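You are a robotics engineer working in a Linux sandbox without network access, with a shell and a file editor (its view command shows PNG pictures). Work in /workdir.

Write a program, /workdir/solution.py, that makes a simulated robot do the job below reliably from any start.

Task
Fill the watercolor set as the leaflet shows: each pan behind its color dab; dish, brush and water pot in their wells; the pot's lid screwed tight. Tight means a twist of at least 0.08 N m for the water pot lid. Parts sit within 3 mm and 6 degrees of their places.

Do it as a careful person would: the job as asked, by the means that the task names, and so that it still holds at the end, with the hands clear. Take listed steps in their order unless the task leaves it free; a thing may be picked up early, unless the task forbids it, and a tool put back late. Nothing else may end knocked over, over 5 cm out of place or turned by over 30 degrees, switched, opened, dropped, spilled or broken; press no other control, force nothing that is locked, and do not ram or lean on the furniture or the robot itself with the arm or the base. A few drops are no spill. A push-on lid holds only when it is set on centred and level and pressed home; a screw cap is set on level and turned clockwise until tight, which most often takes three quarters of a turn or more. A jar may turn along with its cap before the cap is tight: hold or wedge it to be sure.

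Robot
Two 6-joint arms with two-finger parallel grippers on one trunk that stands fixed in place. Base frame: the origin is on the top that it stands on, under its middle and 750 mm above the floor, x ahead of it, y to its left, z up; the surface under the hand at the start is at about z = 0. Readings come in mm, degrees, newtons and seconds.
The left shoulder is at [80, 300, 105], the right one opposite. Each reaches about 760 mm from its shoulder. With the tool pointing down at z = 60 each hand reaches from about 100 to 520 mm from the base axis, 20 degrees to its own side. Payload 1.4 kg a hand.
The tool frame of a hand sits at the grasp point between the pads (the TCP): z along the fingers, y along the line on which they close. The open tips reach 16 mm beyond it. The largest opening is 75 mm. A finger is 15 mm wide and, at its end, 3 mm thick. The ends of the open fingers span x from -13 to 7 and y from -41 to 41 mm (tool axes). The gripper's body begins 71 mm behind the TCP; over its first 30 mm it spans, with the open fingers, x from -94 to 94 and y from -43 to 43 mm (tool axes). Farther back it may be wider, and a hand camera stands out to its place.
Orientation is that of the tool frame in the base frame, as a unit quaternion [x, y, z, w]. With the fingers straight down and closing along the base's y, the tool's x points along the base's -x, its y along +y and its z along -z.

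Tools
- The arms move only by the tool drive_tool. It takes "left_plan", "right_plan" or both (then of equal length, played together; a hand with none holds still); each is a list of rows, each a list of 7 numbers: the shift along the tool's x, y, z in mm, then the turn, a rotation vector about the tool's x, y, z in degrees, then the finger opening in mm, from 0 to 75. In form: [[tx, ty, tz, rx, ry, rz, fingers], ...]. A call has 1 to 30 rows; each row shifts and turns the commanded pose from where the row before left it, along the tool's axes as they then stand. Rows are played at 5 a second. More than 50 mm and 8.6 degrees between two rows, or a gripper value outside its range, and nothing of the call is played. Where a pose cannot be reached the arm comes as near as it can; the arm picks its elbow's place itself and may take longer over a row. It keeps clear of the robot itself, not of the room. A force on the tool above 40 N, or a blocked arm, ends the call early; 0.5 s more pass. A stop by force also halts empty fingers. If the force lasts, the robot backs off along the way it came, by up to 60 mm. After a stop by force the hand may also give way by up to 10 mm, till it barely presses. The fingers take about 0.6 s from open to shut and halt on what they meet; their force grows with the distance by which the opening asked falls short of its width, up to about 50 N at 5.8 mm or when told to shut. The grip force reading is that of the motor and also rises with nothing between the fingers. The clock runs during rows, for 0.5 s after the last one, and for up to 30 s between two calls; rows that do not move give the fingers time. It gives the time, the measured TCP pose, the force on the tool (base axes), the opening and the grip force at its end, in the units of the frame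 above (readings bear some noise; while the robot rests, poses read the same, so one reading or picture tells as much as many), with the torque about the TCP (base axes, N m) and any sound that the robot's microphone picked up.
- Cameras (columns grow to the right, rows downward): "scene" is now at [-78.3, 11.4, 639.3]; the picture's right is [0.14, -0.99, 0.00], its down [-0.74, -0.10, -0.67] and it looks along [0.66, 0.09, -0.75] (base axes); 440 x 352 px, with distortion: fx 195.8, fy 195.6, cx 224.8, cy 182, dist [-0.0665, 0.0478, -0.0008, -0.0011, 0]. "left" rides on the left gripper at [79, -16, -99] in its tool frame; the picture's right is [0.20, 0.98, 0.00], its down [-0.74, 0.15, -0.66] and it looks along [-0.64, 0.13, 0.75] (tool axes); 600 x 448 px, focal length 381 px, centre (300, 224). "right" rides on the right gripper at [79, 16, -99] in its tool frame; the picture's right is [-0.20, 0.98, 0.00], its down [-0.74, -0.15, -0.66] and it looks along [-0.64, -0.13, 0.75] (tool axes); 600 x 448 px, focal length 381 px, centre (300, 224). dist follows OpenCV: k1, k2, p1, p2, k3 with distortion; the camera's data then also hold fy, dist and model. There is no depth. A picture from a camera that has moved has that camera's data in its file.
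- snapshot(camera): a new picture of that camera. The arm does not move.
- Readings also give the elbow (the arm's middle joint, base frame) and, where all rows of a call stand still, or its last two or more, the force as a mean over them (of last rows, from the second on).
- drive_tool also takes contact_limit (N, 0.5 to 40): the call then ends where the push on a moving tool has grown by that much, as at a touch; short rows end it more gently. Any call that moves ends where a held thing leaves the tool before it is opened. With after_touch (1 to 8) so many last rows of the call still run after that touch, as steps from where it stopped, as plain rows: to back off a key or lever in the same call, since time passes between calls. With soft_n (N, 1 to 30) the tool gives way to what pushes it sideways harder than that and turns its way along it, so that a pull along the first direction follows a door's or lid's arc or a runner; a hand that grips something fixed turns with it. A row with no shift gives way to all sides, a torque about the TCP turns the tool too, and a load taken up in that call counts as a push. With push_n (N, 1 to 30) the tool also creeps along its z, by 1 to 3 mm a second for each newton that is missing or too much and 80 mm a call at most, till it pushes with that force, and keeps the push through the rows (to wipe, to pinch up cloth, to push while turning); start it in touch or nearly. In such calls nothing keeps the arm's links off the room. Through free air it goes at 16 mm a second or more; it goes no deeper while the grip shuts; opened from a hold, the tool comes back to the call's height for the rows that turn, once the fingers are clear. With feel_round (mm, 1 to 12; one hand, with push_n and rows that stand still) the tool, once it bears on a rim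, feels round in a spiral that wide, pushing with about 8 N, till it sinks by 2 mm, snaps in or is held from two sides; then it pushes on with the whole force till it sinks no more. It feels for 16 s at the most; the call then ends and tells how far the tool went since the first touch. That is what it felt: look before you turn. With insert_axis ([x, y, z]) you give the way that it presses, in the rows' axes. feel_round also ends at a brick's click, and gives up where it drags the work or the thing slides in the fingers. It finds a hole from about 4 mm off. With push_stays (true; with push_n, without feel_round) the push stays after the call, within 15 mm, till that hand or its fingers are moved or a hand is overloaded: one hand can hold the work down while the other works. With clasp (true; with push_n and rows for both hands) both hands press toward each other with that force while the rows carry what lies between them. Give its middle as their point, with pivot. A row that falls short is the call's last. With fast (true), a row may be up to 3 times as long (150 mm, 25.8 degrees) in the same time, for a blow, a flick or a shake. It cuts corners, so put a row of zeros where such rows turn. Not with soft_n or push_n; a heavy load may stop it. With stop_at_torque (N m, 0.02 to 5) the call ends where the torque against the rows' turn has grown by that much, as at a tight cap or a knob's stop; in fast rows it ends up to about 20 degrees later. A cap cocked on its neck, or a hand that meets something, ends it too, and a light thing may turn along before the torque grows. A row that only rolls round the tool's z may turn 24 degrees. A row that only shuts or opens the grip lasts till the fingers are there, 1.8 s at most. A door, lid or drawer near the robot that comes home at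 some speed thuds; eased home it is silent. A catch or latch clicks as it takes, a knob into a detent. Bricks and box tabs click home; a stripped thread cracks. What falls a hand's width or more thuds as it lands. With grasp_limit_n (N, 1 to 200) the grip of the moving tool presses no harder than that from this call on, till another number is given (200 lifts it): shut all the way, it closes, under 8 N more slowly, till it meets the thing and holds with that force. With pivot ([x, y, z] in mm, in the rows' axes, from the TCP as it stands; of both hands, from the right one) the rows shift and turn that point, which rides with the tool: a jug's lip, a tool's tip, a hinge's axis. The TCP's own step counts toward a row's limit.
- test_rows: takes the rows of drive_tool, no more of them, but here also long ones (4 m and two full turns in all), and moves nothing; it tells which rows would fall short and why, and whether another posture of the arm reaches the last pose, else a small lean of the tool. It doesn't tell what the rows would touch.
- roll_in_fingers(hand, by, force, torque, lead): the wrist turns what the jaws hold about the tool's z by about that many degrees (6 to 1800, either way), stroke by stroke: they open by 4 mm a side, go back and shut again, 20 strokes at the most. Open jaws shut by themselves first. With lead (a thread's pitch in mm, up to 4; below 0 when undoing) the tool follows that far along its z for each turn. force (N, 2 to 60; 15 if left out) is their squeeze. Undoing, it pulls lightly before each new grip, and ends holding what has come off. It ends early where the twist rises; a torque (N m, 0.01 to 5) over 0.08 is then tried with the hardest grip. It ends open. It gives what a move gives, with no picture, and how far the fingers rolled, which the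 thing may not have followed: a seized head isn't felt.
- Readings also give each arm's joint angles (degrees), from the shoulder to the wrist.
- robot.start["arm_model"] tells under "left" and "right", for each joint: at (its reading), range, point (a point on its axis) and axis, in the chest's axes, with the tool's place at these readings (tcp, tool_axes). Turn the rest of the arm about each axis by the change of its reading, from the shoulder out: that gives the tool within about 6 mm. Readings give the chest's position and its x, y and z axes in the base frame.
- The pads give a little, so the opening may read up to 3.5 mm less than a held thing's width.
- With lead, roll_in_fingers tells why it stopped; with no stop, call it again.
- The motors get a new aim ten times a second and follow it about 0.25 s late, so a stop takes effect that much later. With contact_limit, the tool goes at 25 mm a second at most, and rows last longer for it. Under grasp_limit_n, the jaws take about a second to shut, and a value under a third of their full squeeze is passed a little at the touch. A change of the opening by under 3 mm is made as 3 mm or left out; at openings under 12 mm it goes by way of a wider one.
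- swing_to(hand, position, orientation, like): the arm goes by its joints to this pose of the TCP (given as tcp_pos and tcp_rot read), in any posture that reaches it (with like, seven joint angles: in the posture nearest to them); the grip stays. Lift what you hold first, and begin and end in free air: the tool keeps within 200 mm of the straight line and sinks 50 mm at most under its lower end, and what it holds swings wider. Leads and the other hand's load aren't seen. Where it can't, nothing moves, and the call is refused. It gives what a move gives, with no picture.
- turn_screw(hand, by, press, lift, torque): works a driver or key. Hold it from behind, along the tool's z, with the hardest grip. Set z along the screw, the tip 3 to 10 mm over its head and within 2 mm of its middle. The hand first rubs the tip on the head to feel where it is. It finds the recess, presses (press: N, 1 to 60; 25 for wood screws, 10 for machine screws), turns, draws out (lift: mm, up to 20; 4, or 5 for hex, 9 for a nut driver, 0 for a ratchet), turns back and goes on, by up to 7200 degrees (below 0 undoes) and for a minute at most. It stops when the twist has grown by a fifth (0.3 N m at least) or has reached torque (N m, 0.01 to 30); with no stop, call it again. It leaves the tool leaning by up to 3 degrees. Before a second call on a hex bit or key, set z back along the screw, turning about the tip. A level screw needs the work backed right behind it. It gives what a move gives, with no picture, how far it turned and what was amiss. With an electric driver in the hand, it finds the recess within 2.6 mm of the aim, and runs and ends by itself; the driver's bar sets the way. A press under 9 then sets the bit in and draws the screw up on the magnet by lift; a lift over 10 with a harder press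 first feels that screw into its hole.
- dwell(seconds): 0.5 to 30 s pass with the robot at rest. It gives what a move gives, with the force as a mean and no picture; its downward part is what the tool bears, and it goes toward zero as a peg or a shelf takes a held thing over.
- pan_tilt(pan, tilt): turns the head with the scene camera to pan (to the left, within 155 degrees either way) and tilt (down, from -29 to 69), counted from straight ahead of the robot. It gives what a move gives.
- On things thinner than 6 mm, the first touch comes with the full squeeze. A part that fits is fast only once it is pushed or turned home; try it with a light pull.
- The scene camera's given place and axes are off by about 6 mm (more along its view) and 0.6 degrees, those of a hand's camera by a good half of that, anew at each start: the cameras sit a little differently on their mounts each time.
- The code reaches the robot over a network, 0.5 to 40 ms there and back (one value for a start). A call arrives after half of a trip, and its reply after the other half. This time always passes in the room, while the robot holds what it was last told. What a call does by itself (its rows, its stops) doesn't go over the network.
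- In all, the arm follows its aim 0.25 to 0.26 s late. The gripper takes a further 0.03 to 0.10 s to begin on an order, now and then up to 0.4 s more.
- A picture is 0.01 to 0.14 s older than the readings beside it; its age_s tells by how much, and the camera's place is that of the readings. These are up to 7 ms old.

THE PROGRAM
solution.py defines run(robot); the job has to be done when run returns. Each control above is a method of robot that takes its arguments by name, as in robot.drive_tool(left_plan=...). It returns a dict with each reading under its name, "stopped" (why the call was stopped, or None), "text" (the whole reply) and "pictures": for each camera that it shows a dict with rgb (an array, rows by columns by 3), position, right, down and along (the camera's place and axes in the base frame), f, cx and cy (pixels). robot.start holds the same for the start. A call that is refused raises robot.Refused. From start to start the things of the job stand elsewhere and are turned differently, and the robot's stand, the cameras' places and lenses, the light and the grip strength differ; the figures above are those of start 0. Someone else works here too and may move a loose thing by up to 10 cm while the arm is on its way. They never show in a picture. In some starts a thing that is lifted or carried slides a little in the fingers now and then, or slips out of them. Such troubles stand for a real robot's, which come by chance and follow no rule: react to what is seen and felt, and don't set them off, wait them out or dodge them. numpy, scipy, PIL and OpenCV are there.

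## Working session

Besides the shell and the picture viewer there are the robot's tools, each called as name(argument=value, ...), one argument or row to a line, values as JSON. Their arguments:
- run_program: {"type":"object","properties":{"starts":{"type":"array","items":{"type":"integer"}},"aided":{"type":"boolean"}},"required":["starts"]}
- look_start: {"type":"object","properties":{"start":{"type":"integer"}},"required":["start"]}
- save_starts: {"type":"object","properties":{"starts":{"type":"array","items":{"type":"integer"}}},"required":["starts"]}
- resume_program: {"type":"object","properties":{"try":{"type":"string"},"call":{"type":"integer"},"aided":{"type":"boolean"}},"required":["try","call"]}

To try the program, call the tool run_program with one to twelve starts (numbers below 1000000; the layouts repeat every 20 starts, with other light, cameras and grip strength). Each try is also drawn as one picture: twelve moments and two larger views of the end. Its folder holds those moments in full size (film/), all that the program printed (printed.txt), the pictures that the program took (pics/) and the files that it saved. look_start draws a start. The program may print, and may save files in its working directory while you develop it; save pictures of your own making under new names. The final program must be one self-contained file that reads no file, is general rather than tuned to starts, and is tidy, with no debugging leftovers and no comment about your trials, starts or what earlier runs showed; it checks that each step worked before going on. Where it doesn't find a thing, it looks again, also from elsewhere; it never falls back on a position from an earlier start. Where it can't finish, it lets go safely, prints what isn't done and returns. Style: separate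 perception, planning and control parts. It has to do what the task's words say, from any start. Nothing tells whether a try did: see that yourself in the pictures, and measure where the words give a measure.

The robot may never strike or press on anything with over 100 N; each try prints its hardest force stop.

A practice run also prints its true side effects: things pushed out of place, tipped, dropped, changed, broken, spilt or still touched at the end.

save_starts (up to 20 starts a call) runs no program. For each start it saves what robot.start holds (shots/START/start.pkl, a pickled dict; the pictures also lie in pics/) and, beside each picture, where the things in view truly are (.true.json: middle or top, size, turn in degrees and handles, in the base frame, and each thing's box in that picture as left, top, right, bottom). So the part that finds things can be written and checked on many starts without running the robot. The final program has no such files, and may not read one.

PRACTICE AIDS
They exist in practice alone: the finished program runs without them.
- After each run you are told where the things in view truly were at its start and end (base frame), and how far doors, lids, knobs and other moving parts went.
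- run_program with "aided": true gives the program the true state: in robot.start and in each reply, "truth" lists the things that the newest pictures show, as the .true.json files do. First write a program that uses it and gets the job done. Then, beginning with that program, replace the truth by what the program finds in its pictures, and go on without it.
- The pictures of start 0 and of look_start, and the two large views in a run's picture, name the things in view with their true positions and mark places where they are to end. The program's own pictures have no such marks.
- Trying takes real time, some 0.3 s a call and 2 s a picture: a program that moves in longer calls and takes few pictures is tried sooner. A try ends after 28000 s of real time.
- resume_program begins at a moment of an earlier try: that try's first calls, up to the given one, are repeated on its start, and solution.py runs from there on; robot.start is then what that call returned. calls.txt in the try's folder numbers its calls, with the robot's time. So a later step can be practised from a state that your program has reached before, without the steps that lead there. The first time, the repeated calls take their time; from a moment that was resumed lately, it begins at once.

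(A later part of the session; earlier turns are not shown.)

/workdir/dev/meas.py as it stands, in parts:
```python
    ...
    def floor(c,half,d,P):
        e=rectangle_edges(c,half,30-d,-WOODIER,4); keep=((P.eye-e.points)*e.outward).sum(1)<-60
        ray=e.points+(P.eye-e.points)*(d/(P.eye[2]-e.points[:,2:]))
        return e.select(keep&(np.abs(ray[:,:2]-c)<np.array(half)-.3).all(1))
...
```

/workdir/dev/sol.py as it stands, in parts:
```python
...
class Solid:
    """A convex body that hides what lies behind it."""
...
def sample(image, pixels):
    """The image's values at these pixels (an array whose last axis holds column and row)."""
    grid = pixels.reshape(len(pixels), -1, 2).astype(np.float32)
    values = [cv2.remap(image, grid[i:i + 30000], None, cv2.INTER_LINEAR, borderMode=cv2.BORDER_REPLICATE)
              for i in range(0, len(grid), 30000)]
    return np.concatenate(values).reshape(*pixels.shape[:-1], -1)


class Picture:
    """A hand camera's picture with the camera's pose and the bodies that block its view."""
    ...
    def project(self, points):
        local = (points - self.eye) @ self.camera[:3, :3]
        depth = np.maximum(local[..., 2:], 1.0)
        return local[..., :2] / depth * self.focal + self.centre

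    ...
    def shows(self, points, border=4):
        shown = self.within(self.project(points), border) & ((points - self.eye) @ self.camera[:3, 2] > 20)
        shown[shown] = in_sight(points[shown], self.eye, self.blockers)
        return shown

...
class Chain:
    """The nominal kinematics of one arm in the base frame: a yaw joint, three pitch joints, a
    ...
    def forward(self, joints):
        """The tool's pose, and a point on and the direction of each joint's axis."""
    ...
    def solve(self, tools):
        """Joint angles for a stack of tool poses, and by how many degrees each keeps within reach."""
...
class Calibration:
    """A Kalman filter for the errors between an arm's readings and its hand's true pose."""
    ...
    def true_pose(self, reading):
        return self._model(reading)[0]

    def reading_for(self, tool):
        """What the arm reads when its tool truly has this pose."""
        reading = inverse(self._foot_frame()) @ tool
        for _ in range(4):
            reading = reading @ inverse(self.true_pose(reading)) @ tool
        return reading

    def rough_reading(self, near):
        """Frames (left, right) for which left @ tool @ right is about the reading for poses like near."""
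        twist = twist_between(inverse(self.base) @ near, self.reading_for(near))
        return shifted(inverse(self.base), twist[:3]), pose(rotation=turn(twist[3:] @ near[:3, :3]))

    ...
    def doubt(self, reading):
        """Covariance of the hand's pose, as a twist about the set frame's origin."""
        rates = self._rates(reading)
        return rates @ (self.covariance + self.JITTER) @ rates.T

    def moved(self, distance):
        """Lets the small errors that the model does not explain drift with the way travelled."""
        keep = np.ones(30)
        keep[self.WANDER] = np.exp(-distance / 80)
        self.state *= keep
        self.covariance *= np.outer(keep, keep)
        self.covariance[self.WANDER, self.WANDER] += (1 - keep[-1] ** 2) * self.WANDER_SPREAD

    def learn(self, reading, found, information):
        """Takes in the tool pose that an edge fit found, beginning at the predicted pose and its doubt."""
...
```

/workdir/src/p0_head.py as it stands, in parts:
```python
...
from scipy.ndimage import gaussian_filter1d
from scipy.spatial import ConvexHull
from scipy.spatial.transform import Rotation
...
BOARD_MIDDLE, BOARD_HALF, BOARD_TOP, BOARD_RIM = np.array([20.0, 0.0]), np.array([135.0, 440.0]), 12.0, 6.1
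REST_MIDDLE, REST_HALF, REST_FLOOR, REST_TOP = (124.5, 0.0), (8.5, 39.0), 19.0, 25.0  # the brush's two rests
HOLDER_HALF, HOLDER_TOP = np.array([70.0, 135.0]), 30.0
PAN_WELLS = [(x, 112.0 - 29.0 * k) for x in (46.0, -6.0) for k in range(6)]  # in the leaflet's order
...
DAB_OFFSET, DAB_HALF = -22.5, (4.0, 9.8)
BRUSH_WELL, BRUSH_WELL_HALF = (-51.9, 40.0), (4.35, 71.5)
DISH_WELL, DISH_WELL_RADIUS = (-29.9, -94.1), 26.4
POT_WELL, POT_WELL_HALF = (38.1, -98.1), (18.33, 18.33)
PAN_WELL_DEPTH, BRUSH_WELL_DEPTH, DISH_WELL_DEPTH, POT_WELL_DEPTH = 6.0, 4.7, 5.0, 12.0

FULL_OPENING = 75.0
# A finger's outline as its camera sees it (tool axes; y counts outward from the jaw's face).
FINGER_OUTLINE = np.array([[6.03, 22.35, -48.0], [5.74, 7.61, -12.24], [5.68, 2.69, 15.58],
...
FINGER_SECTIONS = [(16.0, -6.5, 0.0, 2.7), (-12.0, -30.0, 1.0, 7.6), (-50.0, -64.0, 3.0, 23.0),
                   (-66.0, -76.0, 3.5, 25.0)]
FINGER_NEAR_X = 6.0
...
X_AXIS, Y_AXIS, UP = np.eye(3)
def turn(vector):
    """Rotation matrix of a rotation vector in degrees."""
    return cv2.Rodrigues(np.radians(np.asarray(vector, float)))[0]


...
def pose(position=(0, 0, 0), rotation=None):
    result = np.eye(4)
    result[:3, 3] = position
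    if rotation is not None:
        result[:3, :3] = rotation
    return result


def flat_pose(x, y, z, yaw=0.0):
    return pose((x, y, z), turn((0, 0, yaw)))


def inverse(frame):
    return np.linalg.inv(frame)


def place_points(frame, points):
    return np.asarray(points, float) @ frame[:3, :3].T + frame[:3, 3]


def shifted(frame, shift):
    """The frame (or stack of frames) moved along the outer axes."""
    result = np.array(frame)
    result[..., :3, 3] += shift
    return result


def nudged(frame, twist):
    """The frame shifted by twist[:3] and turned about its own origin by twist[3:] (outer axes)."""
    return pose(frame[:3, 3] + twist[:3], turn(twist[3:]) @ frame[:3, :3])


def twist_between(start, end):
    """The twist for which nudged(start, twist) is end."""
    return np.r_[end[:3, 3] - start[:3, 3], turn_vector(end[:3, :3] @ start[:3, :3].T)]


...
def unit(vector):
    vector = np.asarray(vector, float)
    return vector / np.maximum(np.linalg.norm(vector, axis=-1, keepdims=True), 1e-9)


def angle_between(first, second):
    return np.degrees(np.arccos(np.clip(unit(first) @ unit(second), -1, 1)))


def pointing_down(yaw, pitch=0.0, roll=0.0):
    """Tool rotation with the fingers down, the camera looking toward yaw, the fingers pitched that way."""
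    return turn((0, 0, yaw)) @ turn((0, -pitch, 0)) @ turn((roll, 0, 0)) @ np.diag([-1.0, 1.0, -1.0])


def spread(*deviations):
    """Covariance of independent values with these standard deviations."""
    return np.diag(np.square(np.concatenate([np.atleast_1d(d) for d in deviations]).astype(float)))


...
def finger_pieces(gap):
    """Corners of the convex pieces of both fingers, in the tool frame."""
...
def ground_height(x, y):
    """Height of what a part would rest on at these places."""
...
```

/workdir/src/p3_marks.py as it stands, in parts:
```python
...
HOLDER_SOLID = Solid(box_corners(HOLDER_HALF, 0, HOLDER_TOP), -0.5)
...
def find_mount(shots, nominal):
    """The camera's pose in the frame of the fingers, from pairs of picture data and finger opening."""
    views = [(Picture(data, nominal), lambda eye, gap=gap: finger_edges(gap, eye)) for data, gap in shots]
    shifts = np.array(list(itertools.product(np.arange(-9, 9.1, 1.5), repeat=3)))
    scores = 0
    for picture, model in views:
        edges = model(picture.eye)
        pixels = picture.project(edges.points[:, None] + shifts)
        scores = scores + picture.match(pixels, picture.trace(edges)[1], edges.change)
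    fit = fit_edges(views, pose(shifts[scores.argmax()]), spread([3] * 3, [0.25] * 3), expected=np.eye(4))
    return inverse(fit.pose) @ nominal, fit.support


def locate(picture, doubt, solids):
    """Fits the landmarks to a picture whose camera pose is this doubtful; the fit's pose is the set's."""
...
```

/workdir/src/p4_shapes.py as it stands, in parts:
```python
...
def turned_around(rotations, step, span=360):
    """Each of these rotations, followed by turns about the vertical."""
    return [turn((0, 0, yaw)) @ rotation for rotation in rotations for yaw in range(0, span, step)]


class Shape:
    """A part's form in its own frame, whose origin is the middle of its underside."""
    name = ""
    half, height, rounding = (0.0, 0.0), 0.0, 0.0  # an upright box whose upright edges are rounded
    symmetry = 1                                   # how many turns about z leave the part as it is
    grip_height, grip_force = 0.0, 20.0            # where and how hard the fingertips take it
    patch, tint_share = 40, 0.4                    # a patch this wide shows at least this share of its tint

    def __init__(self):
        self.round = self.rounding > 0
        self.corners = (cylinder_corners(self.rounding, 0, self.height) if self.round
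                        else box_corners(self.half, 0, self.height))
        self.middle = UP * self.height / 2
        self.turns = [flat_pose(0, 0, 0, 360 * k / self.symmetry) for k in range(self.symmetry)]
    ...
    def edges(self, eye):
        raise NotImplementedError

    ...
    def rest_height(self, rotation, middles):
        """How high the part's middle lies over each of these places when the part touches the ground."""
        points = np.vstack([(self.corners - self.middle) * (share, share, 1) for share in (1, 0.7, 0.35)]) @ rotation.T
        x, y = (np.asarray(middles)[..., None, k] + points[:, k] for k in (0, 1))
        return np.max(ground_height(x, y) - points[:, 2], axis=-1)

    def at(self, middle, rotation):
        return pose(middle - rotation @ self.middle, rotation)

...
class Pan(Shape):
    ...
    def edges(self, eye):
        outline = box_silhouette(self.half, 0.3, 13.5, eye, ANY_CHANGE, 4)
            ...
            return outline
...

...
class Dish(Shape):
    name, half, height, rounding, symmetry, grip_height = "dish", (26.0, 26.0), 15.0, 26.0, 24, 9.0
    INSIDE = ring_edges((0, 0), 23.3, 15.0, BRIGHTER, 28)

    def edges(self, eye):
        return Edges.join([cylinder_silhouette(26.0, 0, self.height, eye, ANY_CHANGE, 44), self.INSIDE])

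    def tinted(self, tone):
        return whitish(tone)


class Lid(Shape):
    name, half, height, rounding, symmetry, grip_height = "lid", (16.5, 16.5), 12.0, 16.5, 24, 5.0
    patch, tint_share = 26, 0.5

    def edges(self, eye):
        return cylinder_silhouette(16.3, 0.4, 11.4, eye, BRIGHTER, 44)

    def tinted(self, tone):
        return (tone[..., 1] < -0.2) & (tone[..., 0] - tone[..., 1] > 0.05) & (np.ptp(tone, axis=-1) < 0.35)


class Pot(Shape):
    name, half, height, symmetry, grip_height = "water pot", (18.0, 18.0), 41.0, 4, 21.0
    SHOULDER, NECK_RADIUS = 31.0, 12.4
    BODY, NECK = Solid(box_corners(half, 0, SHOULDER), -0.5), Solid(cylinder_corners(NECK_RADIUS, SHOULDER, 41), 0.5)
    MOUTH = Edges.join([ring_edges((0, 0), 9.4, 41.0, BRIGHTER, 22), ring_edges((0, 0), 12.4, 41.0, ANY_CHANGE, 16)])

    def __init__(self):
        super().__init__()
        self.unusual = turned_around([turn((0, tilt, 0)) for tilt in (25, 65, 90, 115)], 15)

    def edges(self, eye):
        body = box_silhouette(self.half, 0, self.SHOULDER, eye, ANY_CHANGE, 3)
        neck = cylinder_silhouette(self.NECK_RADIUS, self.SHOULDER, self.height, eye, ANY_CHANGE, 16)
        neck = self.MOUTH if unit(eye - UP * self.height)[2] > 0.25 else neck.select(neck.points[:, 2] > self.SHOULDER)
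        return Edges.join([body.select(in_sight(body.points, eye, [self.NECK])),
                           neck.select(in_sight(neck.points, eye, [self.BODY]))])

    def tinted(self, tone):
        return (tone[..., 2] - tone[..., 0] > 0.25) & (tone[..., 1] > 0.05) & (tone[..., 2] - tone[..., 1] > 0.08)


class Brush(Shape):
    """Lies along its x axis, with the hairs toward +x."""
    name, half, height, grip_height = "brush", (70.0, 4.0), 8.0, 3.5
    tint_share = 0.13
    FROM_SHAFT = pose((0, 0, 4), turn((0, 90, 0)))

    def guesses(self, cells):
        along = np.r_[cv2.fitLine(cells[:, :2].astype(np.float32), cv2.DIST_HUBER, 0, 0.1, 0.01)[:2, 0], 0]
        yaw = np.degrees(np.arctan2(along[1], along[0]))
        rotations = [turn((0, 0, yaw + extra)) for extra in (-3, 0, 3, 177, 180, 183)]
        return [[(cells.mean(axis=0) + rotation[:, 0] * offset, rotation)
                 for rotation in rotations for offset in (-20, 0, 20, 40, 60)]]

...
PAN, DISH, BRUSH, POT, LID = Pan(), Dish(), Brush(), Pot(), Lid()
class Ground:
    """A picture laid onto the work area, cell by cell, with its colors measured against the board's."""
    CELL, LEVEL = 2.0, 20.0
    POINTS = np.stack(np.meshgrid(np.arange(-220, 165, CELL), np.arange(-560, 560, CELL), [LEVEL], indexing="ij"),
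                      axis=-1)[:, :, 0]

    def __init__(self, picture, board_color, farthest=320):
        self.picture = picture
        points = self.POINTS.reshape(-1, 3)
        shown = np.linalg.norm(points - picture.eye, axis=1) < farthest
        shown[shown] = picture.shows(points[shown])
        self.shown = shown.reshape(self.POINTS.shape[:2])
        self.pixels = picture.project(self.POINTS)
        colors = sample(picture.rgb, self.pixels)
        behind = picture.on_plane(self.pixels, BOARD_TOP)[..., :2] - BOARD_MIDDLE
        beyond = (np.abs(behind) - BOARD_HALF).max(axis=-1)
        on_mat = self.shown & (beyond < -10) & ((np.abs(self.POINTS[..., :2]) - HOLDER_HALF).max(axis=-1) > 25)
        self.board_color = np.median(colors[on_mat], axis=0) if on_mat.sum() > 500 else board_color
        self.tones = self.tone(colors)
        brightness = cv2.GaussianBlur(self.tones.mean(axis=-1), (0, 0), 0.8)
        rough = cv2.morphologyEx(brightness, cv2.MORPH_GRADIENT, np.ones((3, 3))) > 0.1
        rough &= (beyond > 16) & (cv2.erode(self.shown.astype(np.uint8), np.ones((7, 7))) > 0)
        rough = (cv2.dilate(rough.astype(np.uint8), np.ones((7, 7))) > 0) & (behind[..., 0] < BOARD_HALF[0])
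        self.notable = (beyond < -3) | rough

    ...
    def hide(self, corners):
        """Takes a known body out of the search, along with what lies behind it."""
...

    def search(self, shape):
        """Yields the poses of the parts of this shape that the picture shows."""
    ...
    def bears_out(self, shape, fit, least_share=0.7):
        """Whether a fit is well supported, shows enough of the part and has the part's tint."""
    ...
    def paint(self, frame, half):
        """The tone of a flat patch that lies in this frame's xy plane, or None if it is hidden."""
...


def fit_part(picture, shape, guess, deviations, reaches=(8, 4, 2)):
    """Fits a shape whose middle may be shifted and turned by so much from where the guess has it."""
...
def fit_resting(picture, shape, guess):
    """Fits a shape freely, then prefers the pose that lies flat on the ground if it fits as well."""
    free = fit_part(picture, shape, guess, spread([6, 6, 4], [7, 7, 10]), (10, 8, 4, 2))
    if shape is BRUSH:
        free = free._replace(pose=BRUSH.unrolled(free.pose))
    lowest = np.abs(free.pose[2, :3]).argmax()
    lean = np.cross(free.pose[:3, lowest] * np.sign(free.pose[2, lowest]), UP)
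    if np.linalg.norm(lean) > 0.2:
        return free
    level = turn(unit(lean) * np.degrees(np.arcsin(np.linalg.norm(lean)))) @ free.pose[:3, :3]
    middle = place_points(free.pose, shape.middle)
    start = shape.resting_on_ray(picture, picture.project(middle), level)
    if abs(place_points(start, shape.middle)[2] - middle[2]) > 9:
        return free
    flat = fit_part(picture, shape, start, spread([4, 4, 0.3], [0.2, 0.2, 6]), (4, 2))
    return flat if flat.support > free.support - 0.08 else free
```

```bash
cd /workdir; python3 - <<'E'
s=open('/workdir/src/p0_head.py').read()
s=s.replace("from scipy.spatial import ConvexHull","from scipy.optimize import linear_sum_assignment\nfrom scipy.spatial import ConvexHull")
open('/workdir/src/p0_head.py','w').write(s)
s=open('/workdir/src/p4_shapes.py').read()
s=s.replace('''    def at(self, middle, rotation):''','''    def nearest_turn(self, frame, other):
        """Of the poses that look like frame, the one that is turned least against other."""
        return max((frame @ step for step in self.turns), key=lambda option: np.sum(option[:3, :3] * other[:3, :3]))

    def apart(self, first, second):
        """Distance and angle between two poses, as far as they can be told apart."""
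        distance = np.linalg.norm(place_points(first, self.middle) - place_points(second, self.middle))
        if self.axis is None:
            return distance, apart(self.nearest_turn(first, second), second)[1]
        return distance, angle_between(first[:3, self.axis], second[:3, self.axis])

    def at(self, middle, rotation):''')
s=s.replace('''    grip_height, grip_force''','''    axis = None                                    # the axis about which a turn doesn't show, if any
    grip_height, grip_force''',1)
s=s.replace('''"dish", (26.0, 26.0), 15.0, 26.0, 24, 9.0
''','''"dish", (26.0, 26.0), 15.0, 26.0, 24, 9.0
    axis = 2
''').replace('''"lid", (16.5, 16.5), 12.0, 16.5, 24, 5.0
''','''"lid", (16.5, 16.5), 12.0, 16.5, 24, 5.0
    axis = 2
''').replace('''    tint_share = 0.13
''','''    axis, tint_share = 0, 0.13
''')
s=s.replace("spread([4, 4, 0.3], [0.2, 0.2, 6])","spread([4, 4, 0.6], [0.3, 0.3, 6])")
open('/workdir/src/p4_shapes.py','w').write(s)
E
cat > src/p5_scene.py <<'E'

# ======================================================================================
# Perception: what lies where
# ======================================================================================

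class Tone:
    """A color that is averaged over pictures; close and steep views count most."""

    def __init__(self):
        self.total, self.weight = np.zeros(3), 0.0

    def add(self, ground, frame, half):
        tone = ground.paint(frame, half)
        if tone is not None:
            view = (ground.picture.eye - frame[:3, 3]) / 200
            weight = (view @ frame[:3, 2] / (view @ view)) ** 4
            self.total, self.weight = self.total + weight * tone, self.weight + weight

    def differs_from(self, other):
        if not (self.weight and other.weight):
            return 1.0
        first, second = (np.exp(0.7 * tone.total / tone.weight) for tone in (self, other))
        change = first / first.mean() - second / second.mean()
        return float(np.hypot(np.linalg.norm(change), 0.7 * np.log(first.mean() / second.mean())))


@dataclass(eq=False)
class Part:
    shape: Shape
    pose: np.ndarray
    range: float  # from how far its pose was measured
    paint: Tone = field(default_factory=Tone)

    @property
    def middle(self):
        return place_points(self.pose, self.shape.middle)

    @property
    def corners(self):
        return place_points(self.pose, self.shape.corners)


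@dataclass(eq=False)
class Seat:
    """Where a part belongs, and how deep it sinks in there."""
    name: str
    shape: Shape
    goal: np.ndarray
    depth: float
    dab: Tone = field(default_factory=Tone)

    def holds(self, frame):
        distance, angle = self.shape.apart(frame, self.goal)
        return distance < 2.3 and angle < 4.0


def make_seats():
    """The seats in the leaflet's order."""
    def well(name, shape, middle, depth, yaw=0):
        return Seat(name, shape, flat_pose(*middle, HOLDER_TOP - depth, yaw), depth)

    seats = [well(f"pan {k % 6 + 1} of the {('back', 'front')[k // 6]} row", PAN, middle, PAN_WELL_DEPTH)
             for k, middle in enumerate(PAN_WELLS)]
    seats += [well("dish", DISH, DISH_WELL, DISH_WELL_DEPTH), well("brush", BRUSH, BRUSH_WELL, BRUSH_WELL_DEPTH, -90),
              well("water pot", POT, POT_WELL, POT_WELL_DEPTH)]
    return seats + [Seat("lid", LID, shifted(seats[-1].goal, UP * (POT.height - LID_DEPTH)), LID_DEPTH)]


class Scene:
    """The parts that lie about or sit in their seats, as last seen."""
    SURE_RANGE = 270  # a part that is in full view this near is either recognized or gone

    def __init__(self):
        self.seats = make_seats()
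        self.parts = []
        self.lost = []  # places where a part was last known to be

    def all_of(self, shape):
        return [part for part in self.parts if part.shape is shape]

    def missing(self, shape):
        return sum(seat.shape is shape for seat in self.seats) - len(self.all_of(shape))

    def forget(self, part):
        if part in self.parts:
            self.parts.remove(part)
        self.lost.append(part.middle)

    def part_for(self, seat):
        """The part that belongs in this seat, or None if it hasn't been found."""
        parts = self.all_of(seat.shape)
        if seat.shape is not PAN or not parts:
            return parts[0] if parts else None
        seats = [other for other in self.seats if other.shape is PAN]
        costs = np.array([[other.dab.differs_from(part.paint) ** 2 for part in parts] for other in seats])
        return {seats[i]: parts[j] for i, j in zip(*linear_sum_assignment(costs))}.get(seat)

    def is_filled(self, seat):
        part = self.part_for(seat)
        return part is not None and seat.holds(part.pose)

    def solids(self, margin):
        return [HOLDER_SOLID] + [Solid(part.corners, margin) for part in self.parts]

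    def observe(self, ground):
        """Brings the known parts up to date with a picture, and takes in those that are new in it."""
        eye, confirmed = ground.picture.eye, []
        for part in sorted(self.parts, key=lambda part: np.linalg.norm(part.middle - eye)):
            if self._check(ground, part):
                confirmed.append(part)
            if part in self.parts:
                ground.hide(part.corners)
        for shape in (POT, DISH, LID, PAN, BRUSH):
            for found in ground.search(shape):
                part = Part(shape, self._seated(ground, shape, found), np.linalg.norm(found[:3, 3] - eye))
                self._read_paint(ground, part)
                stale = [other for other in self.all_of(shape) if other not in confirmed]
                if stale and not self.missing(shape):
                    self.parts.remove(min(stale, key=lambda other: other.paint.differs_from(part.paint)))
                if self.missing(shape):
                    self.parts.append(part)
                    confirmed.append(part)
        for seat in self.seats:
            if seat.shape is PAN:
                seat.dab.add(ground, shifted(seat.goal, (DAB_OFFSET, 0, seat.depth)), np.multiply(DAB_HALF, 0.6))

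    def _check(self, ground, part):
        """Measures a known part anew if the picture shows it well; forgets it if it is gone."""
        picture, shape = ground.picture, part.shape
        distance = np.linalg.norm(part.middle - picture.eye)
        points = shape.edges(place_points(inverse(part.pose), picture.eye)).placed(part.pose).points
        points = points[points[:, 2] > ground_height(*part.middle[:2]) - 1]
        share = picture.shows(points).mean() if len(points) and distance < Ground.RANGE else 0
        if share < 0.6:
            return False
        found = self._seated(ground, shape, part.pose, None)
        if found is None:
            fit = fit_resting(picture, shape, part.pose)
            found = fit.pose if ground.bears_out(shape, fit, 0.5) else None
        if found is None:
            if share > 0.9 and distance < min(self.SURE_RANGE, part.range + 60):
                self.forget(part)
            return False
        if distance < part.range + 30:
            part.pose, part.range = found, distance
        self._read_paint(ground, part)
        return True

    def _seated(self, ground, shape, frame, otherwise=...):
        """The goal of the seat near this pose if the picture shows the part in it."""
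        for seat in self.seats:
            if seat.shape is shape and shape.apart(frame, seat.goal)[0] < 12:
                goal = shape.nearest_turn(seat.goal, frame)
                fit = fit_part(ground.picture, shape, goal, spread([1.5] * 3, [2.5] * 3), (6, 3, 2))
                if ground.bears_out(shape, fit, 0.35) and seat.holds(fit.pose):
                    return goal
        return frame if otherwise is ... else otherwise

    @staticmethod
    def _read_paint(ground, part):
        if part.shape is PAN:
            part.paint.add(ground, part.pose @ pose(UP * PAN.height), (11, 6.5))

E
cat > src/p6_plan.py <<'E'

# ======================================================================================
# Planning
# ======================================================================================

class Block(NamedTuple):
    """An obstacle: a box about a frame's origin whose upright edges may be rounded."""
    frame: np.ndarray
    half: tuple
    rounding: float = 0.0

    @staticmethod
    def upright(middle, half, top):
        return Block(pose((*middle, 0)), (*half, top))

    @staticmethod
    def around(part):
        shape = part.shape
        return Block(part.pose @ pose(shape.middle), (*shape.half, shape.height / 2), shape.rounding)

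    def distances(self, points):
        beyond = np.abs((points - self.frame[:3, 3]) @ self.frame[:3, :3]) - self.half
        x, y, z = beyond[..., 0] + self.rounding, beyond[..., 1] + self.rounding, beyond[..., 2]
        level = np.hypot(x.clip(0), y.clip(0)) + np.minimum(np.maximum(x, y), 0) - self.rounding
        return np.hypot(level.clip(0), z.clip(0)) + np.minimum(np.maximum(level, z), 0)


FLOOR = [Block(pose((0, 0, -100)), (2000, 2000, 100)), Block.upright(BOARD_MIDDLE, BOARD_HALF, BOARD_TOP),
         Block.upright((0, 0), HOLDER_HALF, HOLDER_TOP), Block.upright((0, 0), HOLDER_HALF + 8, BOARD_TOP + 9)]
RESTS = [Block.upright((REST_MIDDLE[0], side * (REST_HALF[1] - 4)), (REST_HALF[0], 4), REST_TOP) for side in (1, -1)]
LEAFLET = Block(pose((LEAFLET_FOOT, 0, 0), turn((0, LEAFLET_LEAN, 0))) @ pose((100, 0, 0)), (100, 2000, 300))
TIP = np.array([-0.5, 0.0, 14.5])  # where the fingertips press on a part, in the tool frame


def hand_points(gap):
    """Points on the outside of a hand with this opening, in the tool frame."""
    depths, *columns = np.array(FINGER_SECTIONS[::-1]).T
    points = []
    for z in (16, 11, 5, -3, -12, -30, -50):
        far, inner, outer = (np.interp(z, depths, column) for column in columns)
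        xs = np.linspace(far, FINGER_NEAR_X, int((FINGER_NEAR_X - far) / (6 if z > 0 else 14)) + 2)
        points += itertools.product(xs, np.outer((1, -1), gap / 2 + np.array([inner, outer])).ravel(), [z])
    points += itertools.product(np.linspace(-94, 94, 7), (-43, -15, 15, 43), [-71])
    points += itertools.product((-125, 100), (-45, 0, 45), (-130, -200))
    return np.array(points, float)


def load_points(shape, held):
    """Points on the outside of a part that has this pose in the tool frame."""
    shares = np.linspace(0, 1, 7 if shape is BRUSH else 2, endpoint=False)
    return place_points(held, np.vstack([shape.middle + (shape.corners - shape.middle) * (1 - share, 1, 1)
                                         for share in shares]))


def clearance(tools, points, blocks):
    """For each of a stack of tool poses, how far these points of the tool frame keep from the blocks."""
    result = np.full(len(tools), 60.0)
    span = np.linalg.norm(points, axis=1).max()
    for block in blocks:
        near = np.flatnonzero(block.distances(tools[:, :3, 3]) < (span if block is LEAFLET else 150))
        for some in np.array_split(near, 1 + len(near) // 2000):
            placed = points @ tools[some, :3, :3].transpose(0, 2, 1) + tools[some, None, :3, 3]
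            result[some] = np.minimum(result[some], block.distances(placed).min(axis=1))
    return result


class Grips(NamedTuple):
    """Ways to hold a shape, by closing axis and by pitch about that axis."""
    tools: np.ndarray  # the tool's poses in the part's frame
    widths: list

    @staticmethod
    def of(shape):
        axes = [(np.eye(3), 2 * shape.half[1])]
        if shape is BRUSH:
            axes.append((turn((0, 0, 180)), 2 * shape.half[1]))
        if shape is PAN:
            axes += [(turn((0, 0, 90)), 2 * shape.half[0]), (turn((90, 0, 0)), shape.height)]
        tools = [[pose(UP * (shape.height / 2 if axis[2, 1] > 0.5 else shape.grip_height), axis @ pointing_down(0, pitch))
                  @ pose(-TIP) for pitch in range(0, 360, 10)] for axis, _ in axes]
        return Grips(np.array(tools), [width for _, width in axes])


class Move(NamedTuple):
    """One pick and place: the part's poses before and after, and the tool's pose in its frame."""
    arm: "Arm"
    start: np.ndarray
    grip: np.ndarray
    width: float
    target: np.ndarray
    rest: np.ndarray  # where the part comes to rest at a stopover; None if the target is its seat


class Planner:
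    HOVER, PICK_SLACK, RELEASE_SLACK = 38.0, 13.0, 5.0
    STOPOVER_COST = 3.0

    def __init__(self, scene, arms):
        self.scene, self.arms = scene, arms

    def obstacles(self, arm, ignore=()):
        """What the hand has to keep clear of, besides the floor."""
        blocks = [Block.around(part) for part in self.scene.parts if part not in ignore] + RESTS + [LEAFLET]
        for other in self.arms:
            blocks.append(Block.upright(other.foot[:2], (40, 105), 22))
            if other is not arm:
                blocks.append(Block(other.parking @ pose((0, 0, -120)), (130, 70, 150)))
        return blocks

    def _costs(self, arm, tools, gap, others, blocks, steepest=50):
        """How awkward each tool pose is for this arm; others are shifts (set and tool axes) to be reached too."""
        shape, tools = tools.shape[:-2], tools.reshape(-1, 4, 4)
        tilts = np.degrees(np.arccos(np.clip(-tools[:, 2, 2], -1, 1)))
        open_ = np.flatnonzero(tilts <= steepest + 1)
        room = np.min([arm.room(shifted(tools[open_], outer) @ inner) for outer, inner in others], axis=0)
        open_, room = open_[room > 2], room[room > 2]
        points = hand_points(gap)
        beside, below = clearance(tools[open_], points, blocks), clearance(tools[open_], points, FLOOR)
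        cost = (tilts[open_] / 28) ** 2 + 2 * (1 - room / 14).clip(0) ** 2 + 3 * (1 - beside / 7).clip(0) ** 2
        costs = np.full(len(tools), np.inf)
        costs[open_] = np.where((beside > 0.4) & (below > -3.5), cost + 0.4 * (2.5 - below).clip(0), np.inf)
        return costs.reshape(shape)

    def _grip_costs(self, part, frames, seat=None):
        """Costs by frame, arm, closing axis and pitch of holding the part there, and its best turn for each."""
        grips, turns = Grips.of(part.shape), np.array(part.shape.turns)
        others = [(0, np.eye(4)), (UP * (seat.depth + 18 if seat else 25), np.eye(4)), (0, pose(-UP * self.HOVER))]
        if seat and seat.shape is LID:
            others += [(0, pose(rotation=turn((0, 0, angle)))) for angle in (-30, 30, 60)]
        slack, steepest = (self.RELEASE_SLACK, 0 if seat.shape is LID else 30) if seat else (self.PICK_SLACK, 50)
        costs = np.array([[self._costs(arm, (frames[:, None] @ turns)[:, :, None] @ tools, width + slack, others,
                                       self.obstacles(arm, [part]), steepest)
                           for tools, width in zip(*grips)] for arm in self.arms]).transpose(2, 0, 1, 4, 3)
        return costs.min(axis=-1), costs.argmin(axis=-1)

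    def _stopovers(self, part):
        """Poses in which the part may be set down on free parts of the board."""
        shape, rotations = part.shape, turned_around([np.eye(3)], 15, 360 // part.shape.symmetry)
        if part.pose[2, 2] < 0.7 and not shape.round:
            lying = [turn((0, 90, 0))] + ([turn((90, 0, 0))] if shape is PAN else [])
            rotations += turned_around(lying, 15)
        spots = np.array(list(itertools.product((-65, -15, 35, 85), (-300, -240, -190, 190, 240, 300), [20])), float)
        blocks = [Block.around(other) for other in self.scene.parts if other is not part] + FLOOR[2:]
        free = np.min([block.distances(spots) for block in blocks], axis=0) > np.hypot(*shape.half) + 14
        return np.array([shape.at(np.r_[spot[:2], shape.rest_height(rotation, spot)], rotation)
                         for spot in spots[free] for rotation in rotations]).reshape(-1, 4, 4)

    def move(self, part, seat, busy):
        """The first move of the cheapest way to bring a part to its seat, or None. busy is the arm in use."""
        grips, turns = Grips.of(part.shape), part.shape.turns
        (pick,), (pick_turns,) = self._grip_costs(part, part.pose[None])
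        (place,), (place_turns,) = self._grip_costs(part, seat.goal[None], seat)
        pick = pick + np.array([0.0 if arm is busy else 0.3 for arm in self.arms])[:, None, None]
        onward = place
        stops = self._stopovers(part) if (pick + place).min() > self.STOPOVER_COST + 1 else []
        if len(stops):
            take, stop_turns = self._grip_costs(part, stops)
            slips = (0,) if part.pose[2, 2] > 0.7 else (0, 1, -1, 2, -2)  # set down askew, it rocks onto its face
            leave = np.array([np.roll(take, -slip, axis=-1) + 0.7 * abs(slip) for slip in slips])
            for _ in range(3):
                values = (take + onward).min(axis=(1, 2, 3)) + self.STOPOVER_COST
                by_stop = leave + values[:, None, None, None]
                onward = np.minimum(place, by_stop.min(axis=(0, 1)))
        choice = side, axis, pitch = np.unravel_index((pick + onward).argmin(), pick.shape)
        if not np.isfinite(pick[choice] + onward[choice]):
            return None
        grip, target, rest = grips.tools[axis, pitch], seat.goal @ turns[place_turns[choice]], None
        if onward[choice] < place[choice]:
            slip, stop = np.unravel_index(by_stop[(..., *choice)].argmin(), by_stop.shape[:2])
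            pitch = (pitch + slips[slip]) % grips.tools.shape[1]
            rest = stops[stop] @ turns[stop_turns[stop, side, axis, pitch]]
            target = rest @ grips.tools[axis, pitch] @ inverse(grip)
        return Move(self.arms[side], part.pose @ turns[pick_turns[choice]], grip, grips.widths[axis], target, rest)

    def widest_opening(self, arm, tool, part, width, most):
        """The widest opening, up to most beyond the part's width, at which the fingers keep off the neighbours."""
        for slack in np.arange(most, self.RELEASE_SLACK, -2):
            gap = min(width + slack, FULL_OPENING)
            if clearance(tool[None], hand_points(gap), self.obstacles(arm, [part]))[0] > slack / 4:
                return gap
        return width + self.RELEASE_SLACK

    def route(self, arm, goal, gap):
        """Tool poses from where the hand is to goal, as low as the things in the way allow."""
        start = arm.tool
        first, last = arm.joints_for(start), arm.joints_for(goal)
        shares = np.linspace(0, 1, 2 + int(max(apart(start, goal)[0] / 20, np.abs(last - first).max() / 7)))[:, None]
        tools = np.array([arm.tool_for(joints) for joints in first + shares * (last - first)])
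        tools[0], tools[-1] = start, goal
        line = start[:3, 3] + shares * (goal[:3, 3] - start[:3, 3]) - arm.foot
        radii = np.linalg.norm(line[:, :2], axis=1, keepdims=True)
        line[:, :2] *= np.maximum(min(radii[0, 0], radii[-1, 0], 230) / radii, 1)
        tools[:, :3, 3] = line + arm.foot

        points = hand_points(max(gap, arm.gap))
        if arm.load:
            points = np.vstack([points, load_points(arm.load.shape, arm.held)])
        blocks = [Block.around(part) for part in self.scene.parts] + FLOOR + RESTS
        lifts = np.arange(0, 100, 4.0)
        free = np.array([clearance(shifted(tools, UP * lift), points, blocks) for lift in lifts]) > 7
        heights = tools[:, 2, 3] + lifts[free.argmax(axis=0)]
        heights = np.max([np.r_[heights[1:], 0], heights, np.r_[0, heights[:-1]]], axis=0)
        tools[:, 2, 3] = np.minimum(np.maximum.accumulate(heights), np.maximum.accumulate(heights[::-1])[::-1])
        for _ in range(12):
            cramped = (arm.room(tools) < 0.5) & (np.linalg.norm(tools[:, :2, 3] - arm.foot[:2], axis=1) > 280)
            tools[cramped, :2, 3] -= 4 * unit(tools[cramped, :2, 3] - arm.foot[:2])
        return [*tools, goal]

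    @staticmethod
    def entry(seat, target, signs):
        """Poses of a part on its way into a close-fitting well: one corner (or edge) dips in first, slides
        against the walls, and guides the rest in."""
        shape, slack, dip = seat.shape, 2.8, 3.3
        low = np.r_[np.multiply(signs, shape.half), 0]
        runs = np.multiply(shape.half, 1 if shape.round else 2) - (0 if shape.round else slack)
        slopes = np.degrees(np.arctan(3.6 / runs)) * signs
        lean = np.array([-slopes[1], slopes[0], 0])

        def station(push, height, share):
            return target @ pose(low + np.r_[np.multiply(signs, push), height], turn(share * lean)) @ pose(-low)

        top = seat.depth
        return [station(-slack, top + 5, 1), station(-slack, top - dip, 1), station(5, top - dip, 1),
                station(4, top - dip - 1.5, 0.4), station(2, 0, 0), station(0, -1, 0)]


class Lookouts:
    """The poses from which an arm can look at the work area, and the cells that each of them shows."""
    GAP = 30.0
    CELLS = np.array(list(itertools.product(np.arange(-185, 150, 20), np.arange(-520, 521, 20), [Ground.LEVEL])))

    def __init__(self, arm, planner):
        tools = []
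        for x, y, z in itertools.product(range(-140, 141, 35), range(-480, 481, 40), (100, 125)):
            heading = np.degrees(np.arctan2(y - arm.foot[1], x - arm.foot[0]))
            tools += [pose((x, y, z), pointing_down(heading + yaw, pitch))
                      for yaw in (-50, 0, 50) for pitch in ((-20, -8, 5) if z == 100 else (0, 15))]
        tools = np.array(tools)
        tools = tools[arm.room(tools) > 8]
        self.tools = tools[clearance(tools, hand_points(self.GAP), planner.obstacles(arm)) > 30]
        self.joints = arm.joints_for(self.tools)

        lens = Picture(arm.lens, arm.mount)
        clear = np.zeros(lens.size[::-1], np.uint8)
        clear[1:lens.BODY_ROW, 1:-1] = 1
        for piece in finger_pieces(self.GAP):
            cv2.fillConvexPoly(clear, cv2.convexHull(lens.project(piece).clip(-999, 1999).astype(np.int32)), 0)
        margins = cv2.distanceTransform(clear, cv2.DIST_L2, 3)
        local = (self.CELLS - self.tools[:, None, :3, 3]) @ self.tools[:, :3, :3]
        ranges = np.linalg.norm(local - lens.eye, axis=-1)
        self.shows = (sample(margins, lens.project(local).clip(-5, 999))[..., 0] * ranges / lens.focal > 24) & (ranges < 285)

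    def best(self, weights, joints):
        """The lookout that shows the most weight for the way to it, and its worth."""
        worth = self.shows @ weights / (1 + np.abs(self.joints - joints).max(axis=1) / 150)
        return worth.argmax(), worth.max()

E
cat > src/p7_arm.py <<'E'

# ======================================================================================
# Control: one arm
# ======================================================================================

class Arm:
    """Drives one arm by true tool poses in the set frame, and takes calibrated pictures with its camera."""

    def __init__(self, robot, hand, base):
        self.robot, self.hand = robot, hand
        self.chain = Chain(robot.start["arm_model"][hand], np.array(robot.start["chest position"]))
        self.calibration = Calibration(self.chain, base)
        self._read(robot.start)
        self.aim, self.opening = self.reading, self.gap
        self.load, self.held = None, None  # the part in the fingers, and its pose in the tool frame
        self.lens = robot.start["pictures"][hand]
        axes = Rotation.from_matrix(np.array([self.lens[name] for name in ("right", "down", "along")]).T).as_matrix()
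        self.mount = inverse(self.reading) @ pose(self.lens["position"], axes)
        self.board_color = np.array([90.0, 100.0, 95.0])
        self.foot = place_points(base, self.chain.foot * (1, 1, 0))
        outward = 10 * np.sign(self.chain.foot[1])
        self.parking = base @ flat_pose(*self.chain.foot[:2], 0, outward) @ pose((200, 0, 135), pointing_down(0, 5))
        self._rough = inverse(base), np.eye(4)

    def _read(self, reply):
        hand = self.hand
        self.reading = pose(reply[f"{hand}_tcp_pos"], Rotation.from_quat(reply[f"{hand}_tcp_rot"]).as_matrix())
        self.gap = reply[f"{hand}_finger_gap"]
        self.force, self.torque = np.array(reply[f"{hand}_wrist_force"]), np.array(reply[f"{hand}_ft_torque"])

    @property
    def tool(self):
        return self.calibration.true_pose(self.reading)

    def room(self, tools):
        """By about how many degrees each of a stack of tool poses keeps within the arm's reach."""
        return self.chain.solve(self._rough[0] @ tools @ self._rough[1])[1]

    def joints_for(self, tools):
        return self.chain.solve(self._rough[0] @ tools @ self._rough[1])[0]

    def tool_for(self, joints):
        return inverse(self._rough[0]) @ self.chain.forward(joints)[0] @ inverse(self._rough[1])

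    def drive(self, aims, opening=None, step=30.0, swing=8.0, **options):
        """Commands the arm through these readings and lets it come to rest; tells whether it got through."""
        self.opening = float(self.opening if opening is None else np.clip(opening, 0, FULL_OPENING))
        rows, before = [], self.reading
        for aim in aims:
            twist = twist_between(self.aim, aim)
            count = int(np.ceil(max(np.linalg.norm(twist[:3]) / step, np.linalg.norm(twist[3:]) / swing, 0.01)))
            for _ in range(count):
                axes = self.aim[:3, :3]
                rows.append([*map(float, np.r_[twist[:3] @ axes, twist[3:] @ axes] / count), self.opening])
                self.aim = nudged(self.aim, twist / count)
        rows.append([0.0] * 6 + [self.opening])
        for some in np.array_split(rows, int(np.ceil(len(rows) / 30))):
            reply = self.robot.drive_tool(**{f"{self.hand}_plan": some.tolist()}, **options)
            self._read(reply)
            if reply["stopped"]:
                self.aim = self.reading
                break
        self.calibration.moved(apart(before, self.reading)[0] + 3 * apart(before, self.reading)[1])
        return not reply["stopped"]

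    def follow(self, tools, opening=None, **options):
        return self.drive([self.calibration.reading_for(tool) for tool in tools], opening, **options)

    def trust_reading(self, share):
        """Takes this share of the present lag for lasting, so that later commands make up for it."""
        self.aim = nudged(self.aim, share * twist_between(self.aim, self.reading))

    def settle(self, tool, distance=1.2, angle=0.8, **options):
        """Corrects the soft arm's lag until the tool is this near to the pose."""
        for _ in range(3):
            if np.all(np.less(apart(self.tool, tool), (distance, angle))):
                break
            if apart(self.aim, self.calibration.reading_for(tool))[0] < 0.1:
                self.trust_reading(0.7)
            if not self.follow([tool], **options):
                break

    def grip(self, force):
        self.drive([], 0, grasp_limit_n=force)

    def snapshot(self):
        return self.robot.snapshot(camera=self.hand)["pictures"][self.hand]

    def calibrate_mount(self):
        """Finds the camera's place on the hand from the fingers' outlines at several openings."""
        shots = [(self.lens, self.robot.start[f"{self.hand}_finger_gap"])]
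        for opening in (70, 50, Lookouts.GAP):
            self.drive([], opening)
            shots.append((self.snapshot(), self.gap))
        self.mount = find_mount(shots, self.mount)

    def picture(self, solids):
        """A picture with its true camera pose, and whether landmarks (not hidden by the solids) bore that out."""
        tool = self.tool
        picture = Picture(self.snapshot(), tool @ self.mount)

        def block_with_hand(load_too):
            pieces = [(piece, 1.2) for piece in finger_pieces(self.load_width() if self.load else self.gap)]
            if self.load and load_too:
                pieces.append((place_points(self.held, self.load.shape.corners), 3.0))
            picture.blockers = [Solid(place_points(tool, corners), margin) for corners, margin in pieces]

        block_with_hand(True)
        fit = locate(picture, self.calibration.doubt(self.reading), solids)
        located = fit.support > 0.68 and fit.count >= 25
        if located:
            self.calibration.learn(self.reading, inverse(fit.pose) @ tool, fit.information)
            self._rough = self.calibration.rough_reading(self.parking @ pose((-100, 0, 80)))
            tool = inverse(fit.pose) @ tool
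            picture.camera = tool @ self.mount
        block_with_hand(False)
        picture.blockers.append(HOLDER_SOLID)
        return picture, located

    def load_width(self):
        return np.ptp(place_points(self.held, self.load.shape.corners)[:, 1])

E
python3 - <<'E'
s=open('/workdir/src/p0_head.py').read()
s=s.replace("\nFULL_OPENING","LID_DEPTH = 9.0  # how far the tight lid reaches down the neck\nLEAFLET_FOOT, LEAFLET_LEAN = 166.0, 24.0\n\nFULL_OPENING",1)
open('/workdir/src/p0_head.py','w').write(s)
s=open('/workdir/src/p4_shapes.py').read()
s=s.replace("CELL, LEVEL = 2.0, 20.0","CELL, LEVEL, RANGE = 2.0, 20.0, 320.0").replace(", farthest=320","").replace("< farthest","< self.RANGE")
open('/workdir/src/p4_shapes.py','w').write(s)
s=open('/workdir/src/p3_marks.py').read()
s=s.replace("return inverse(fit.pose) @ nominal, fit.support","return inverse(fit.pose) @ nominal")
open('/workdir/src/p3_marks.py','w').write(s)
E
```

```text
(no output)
```

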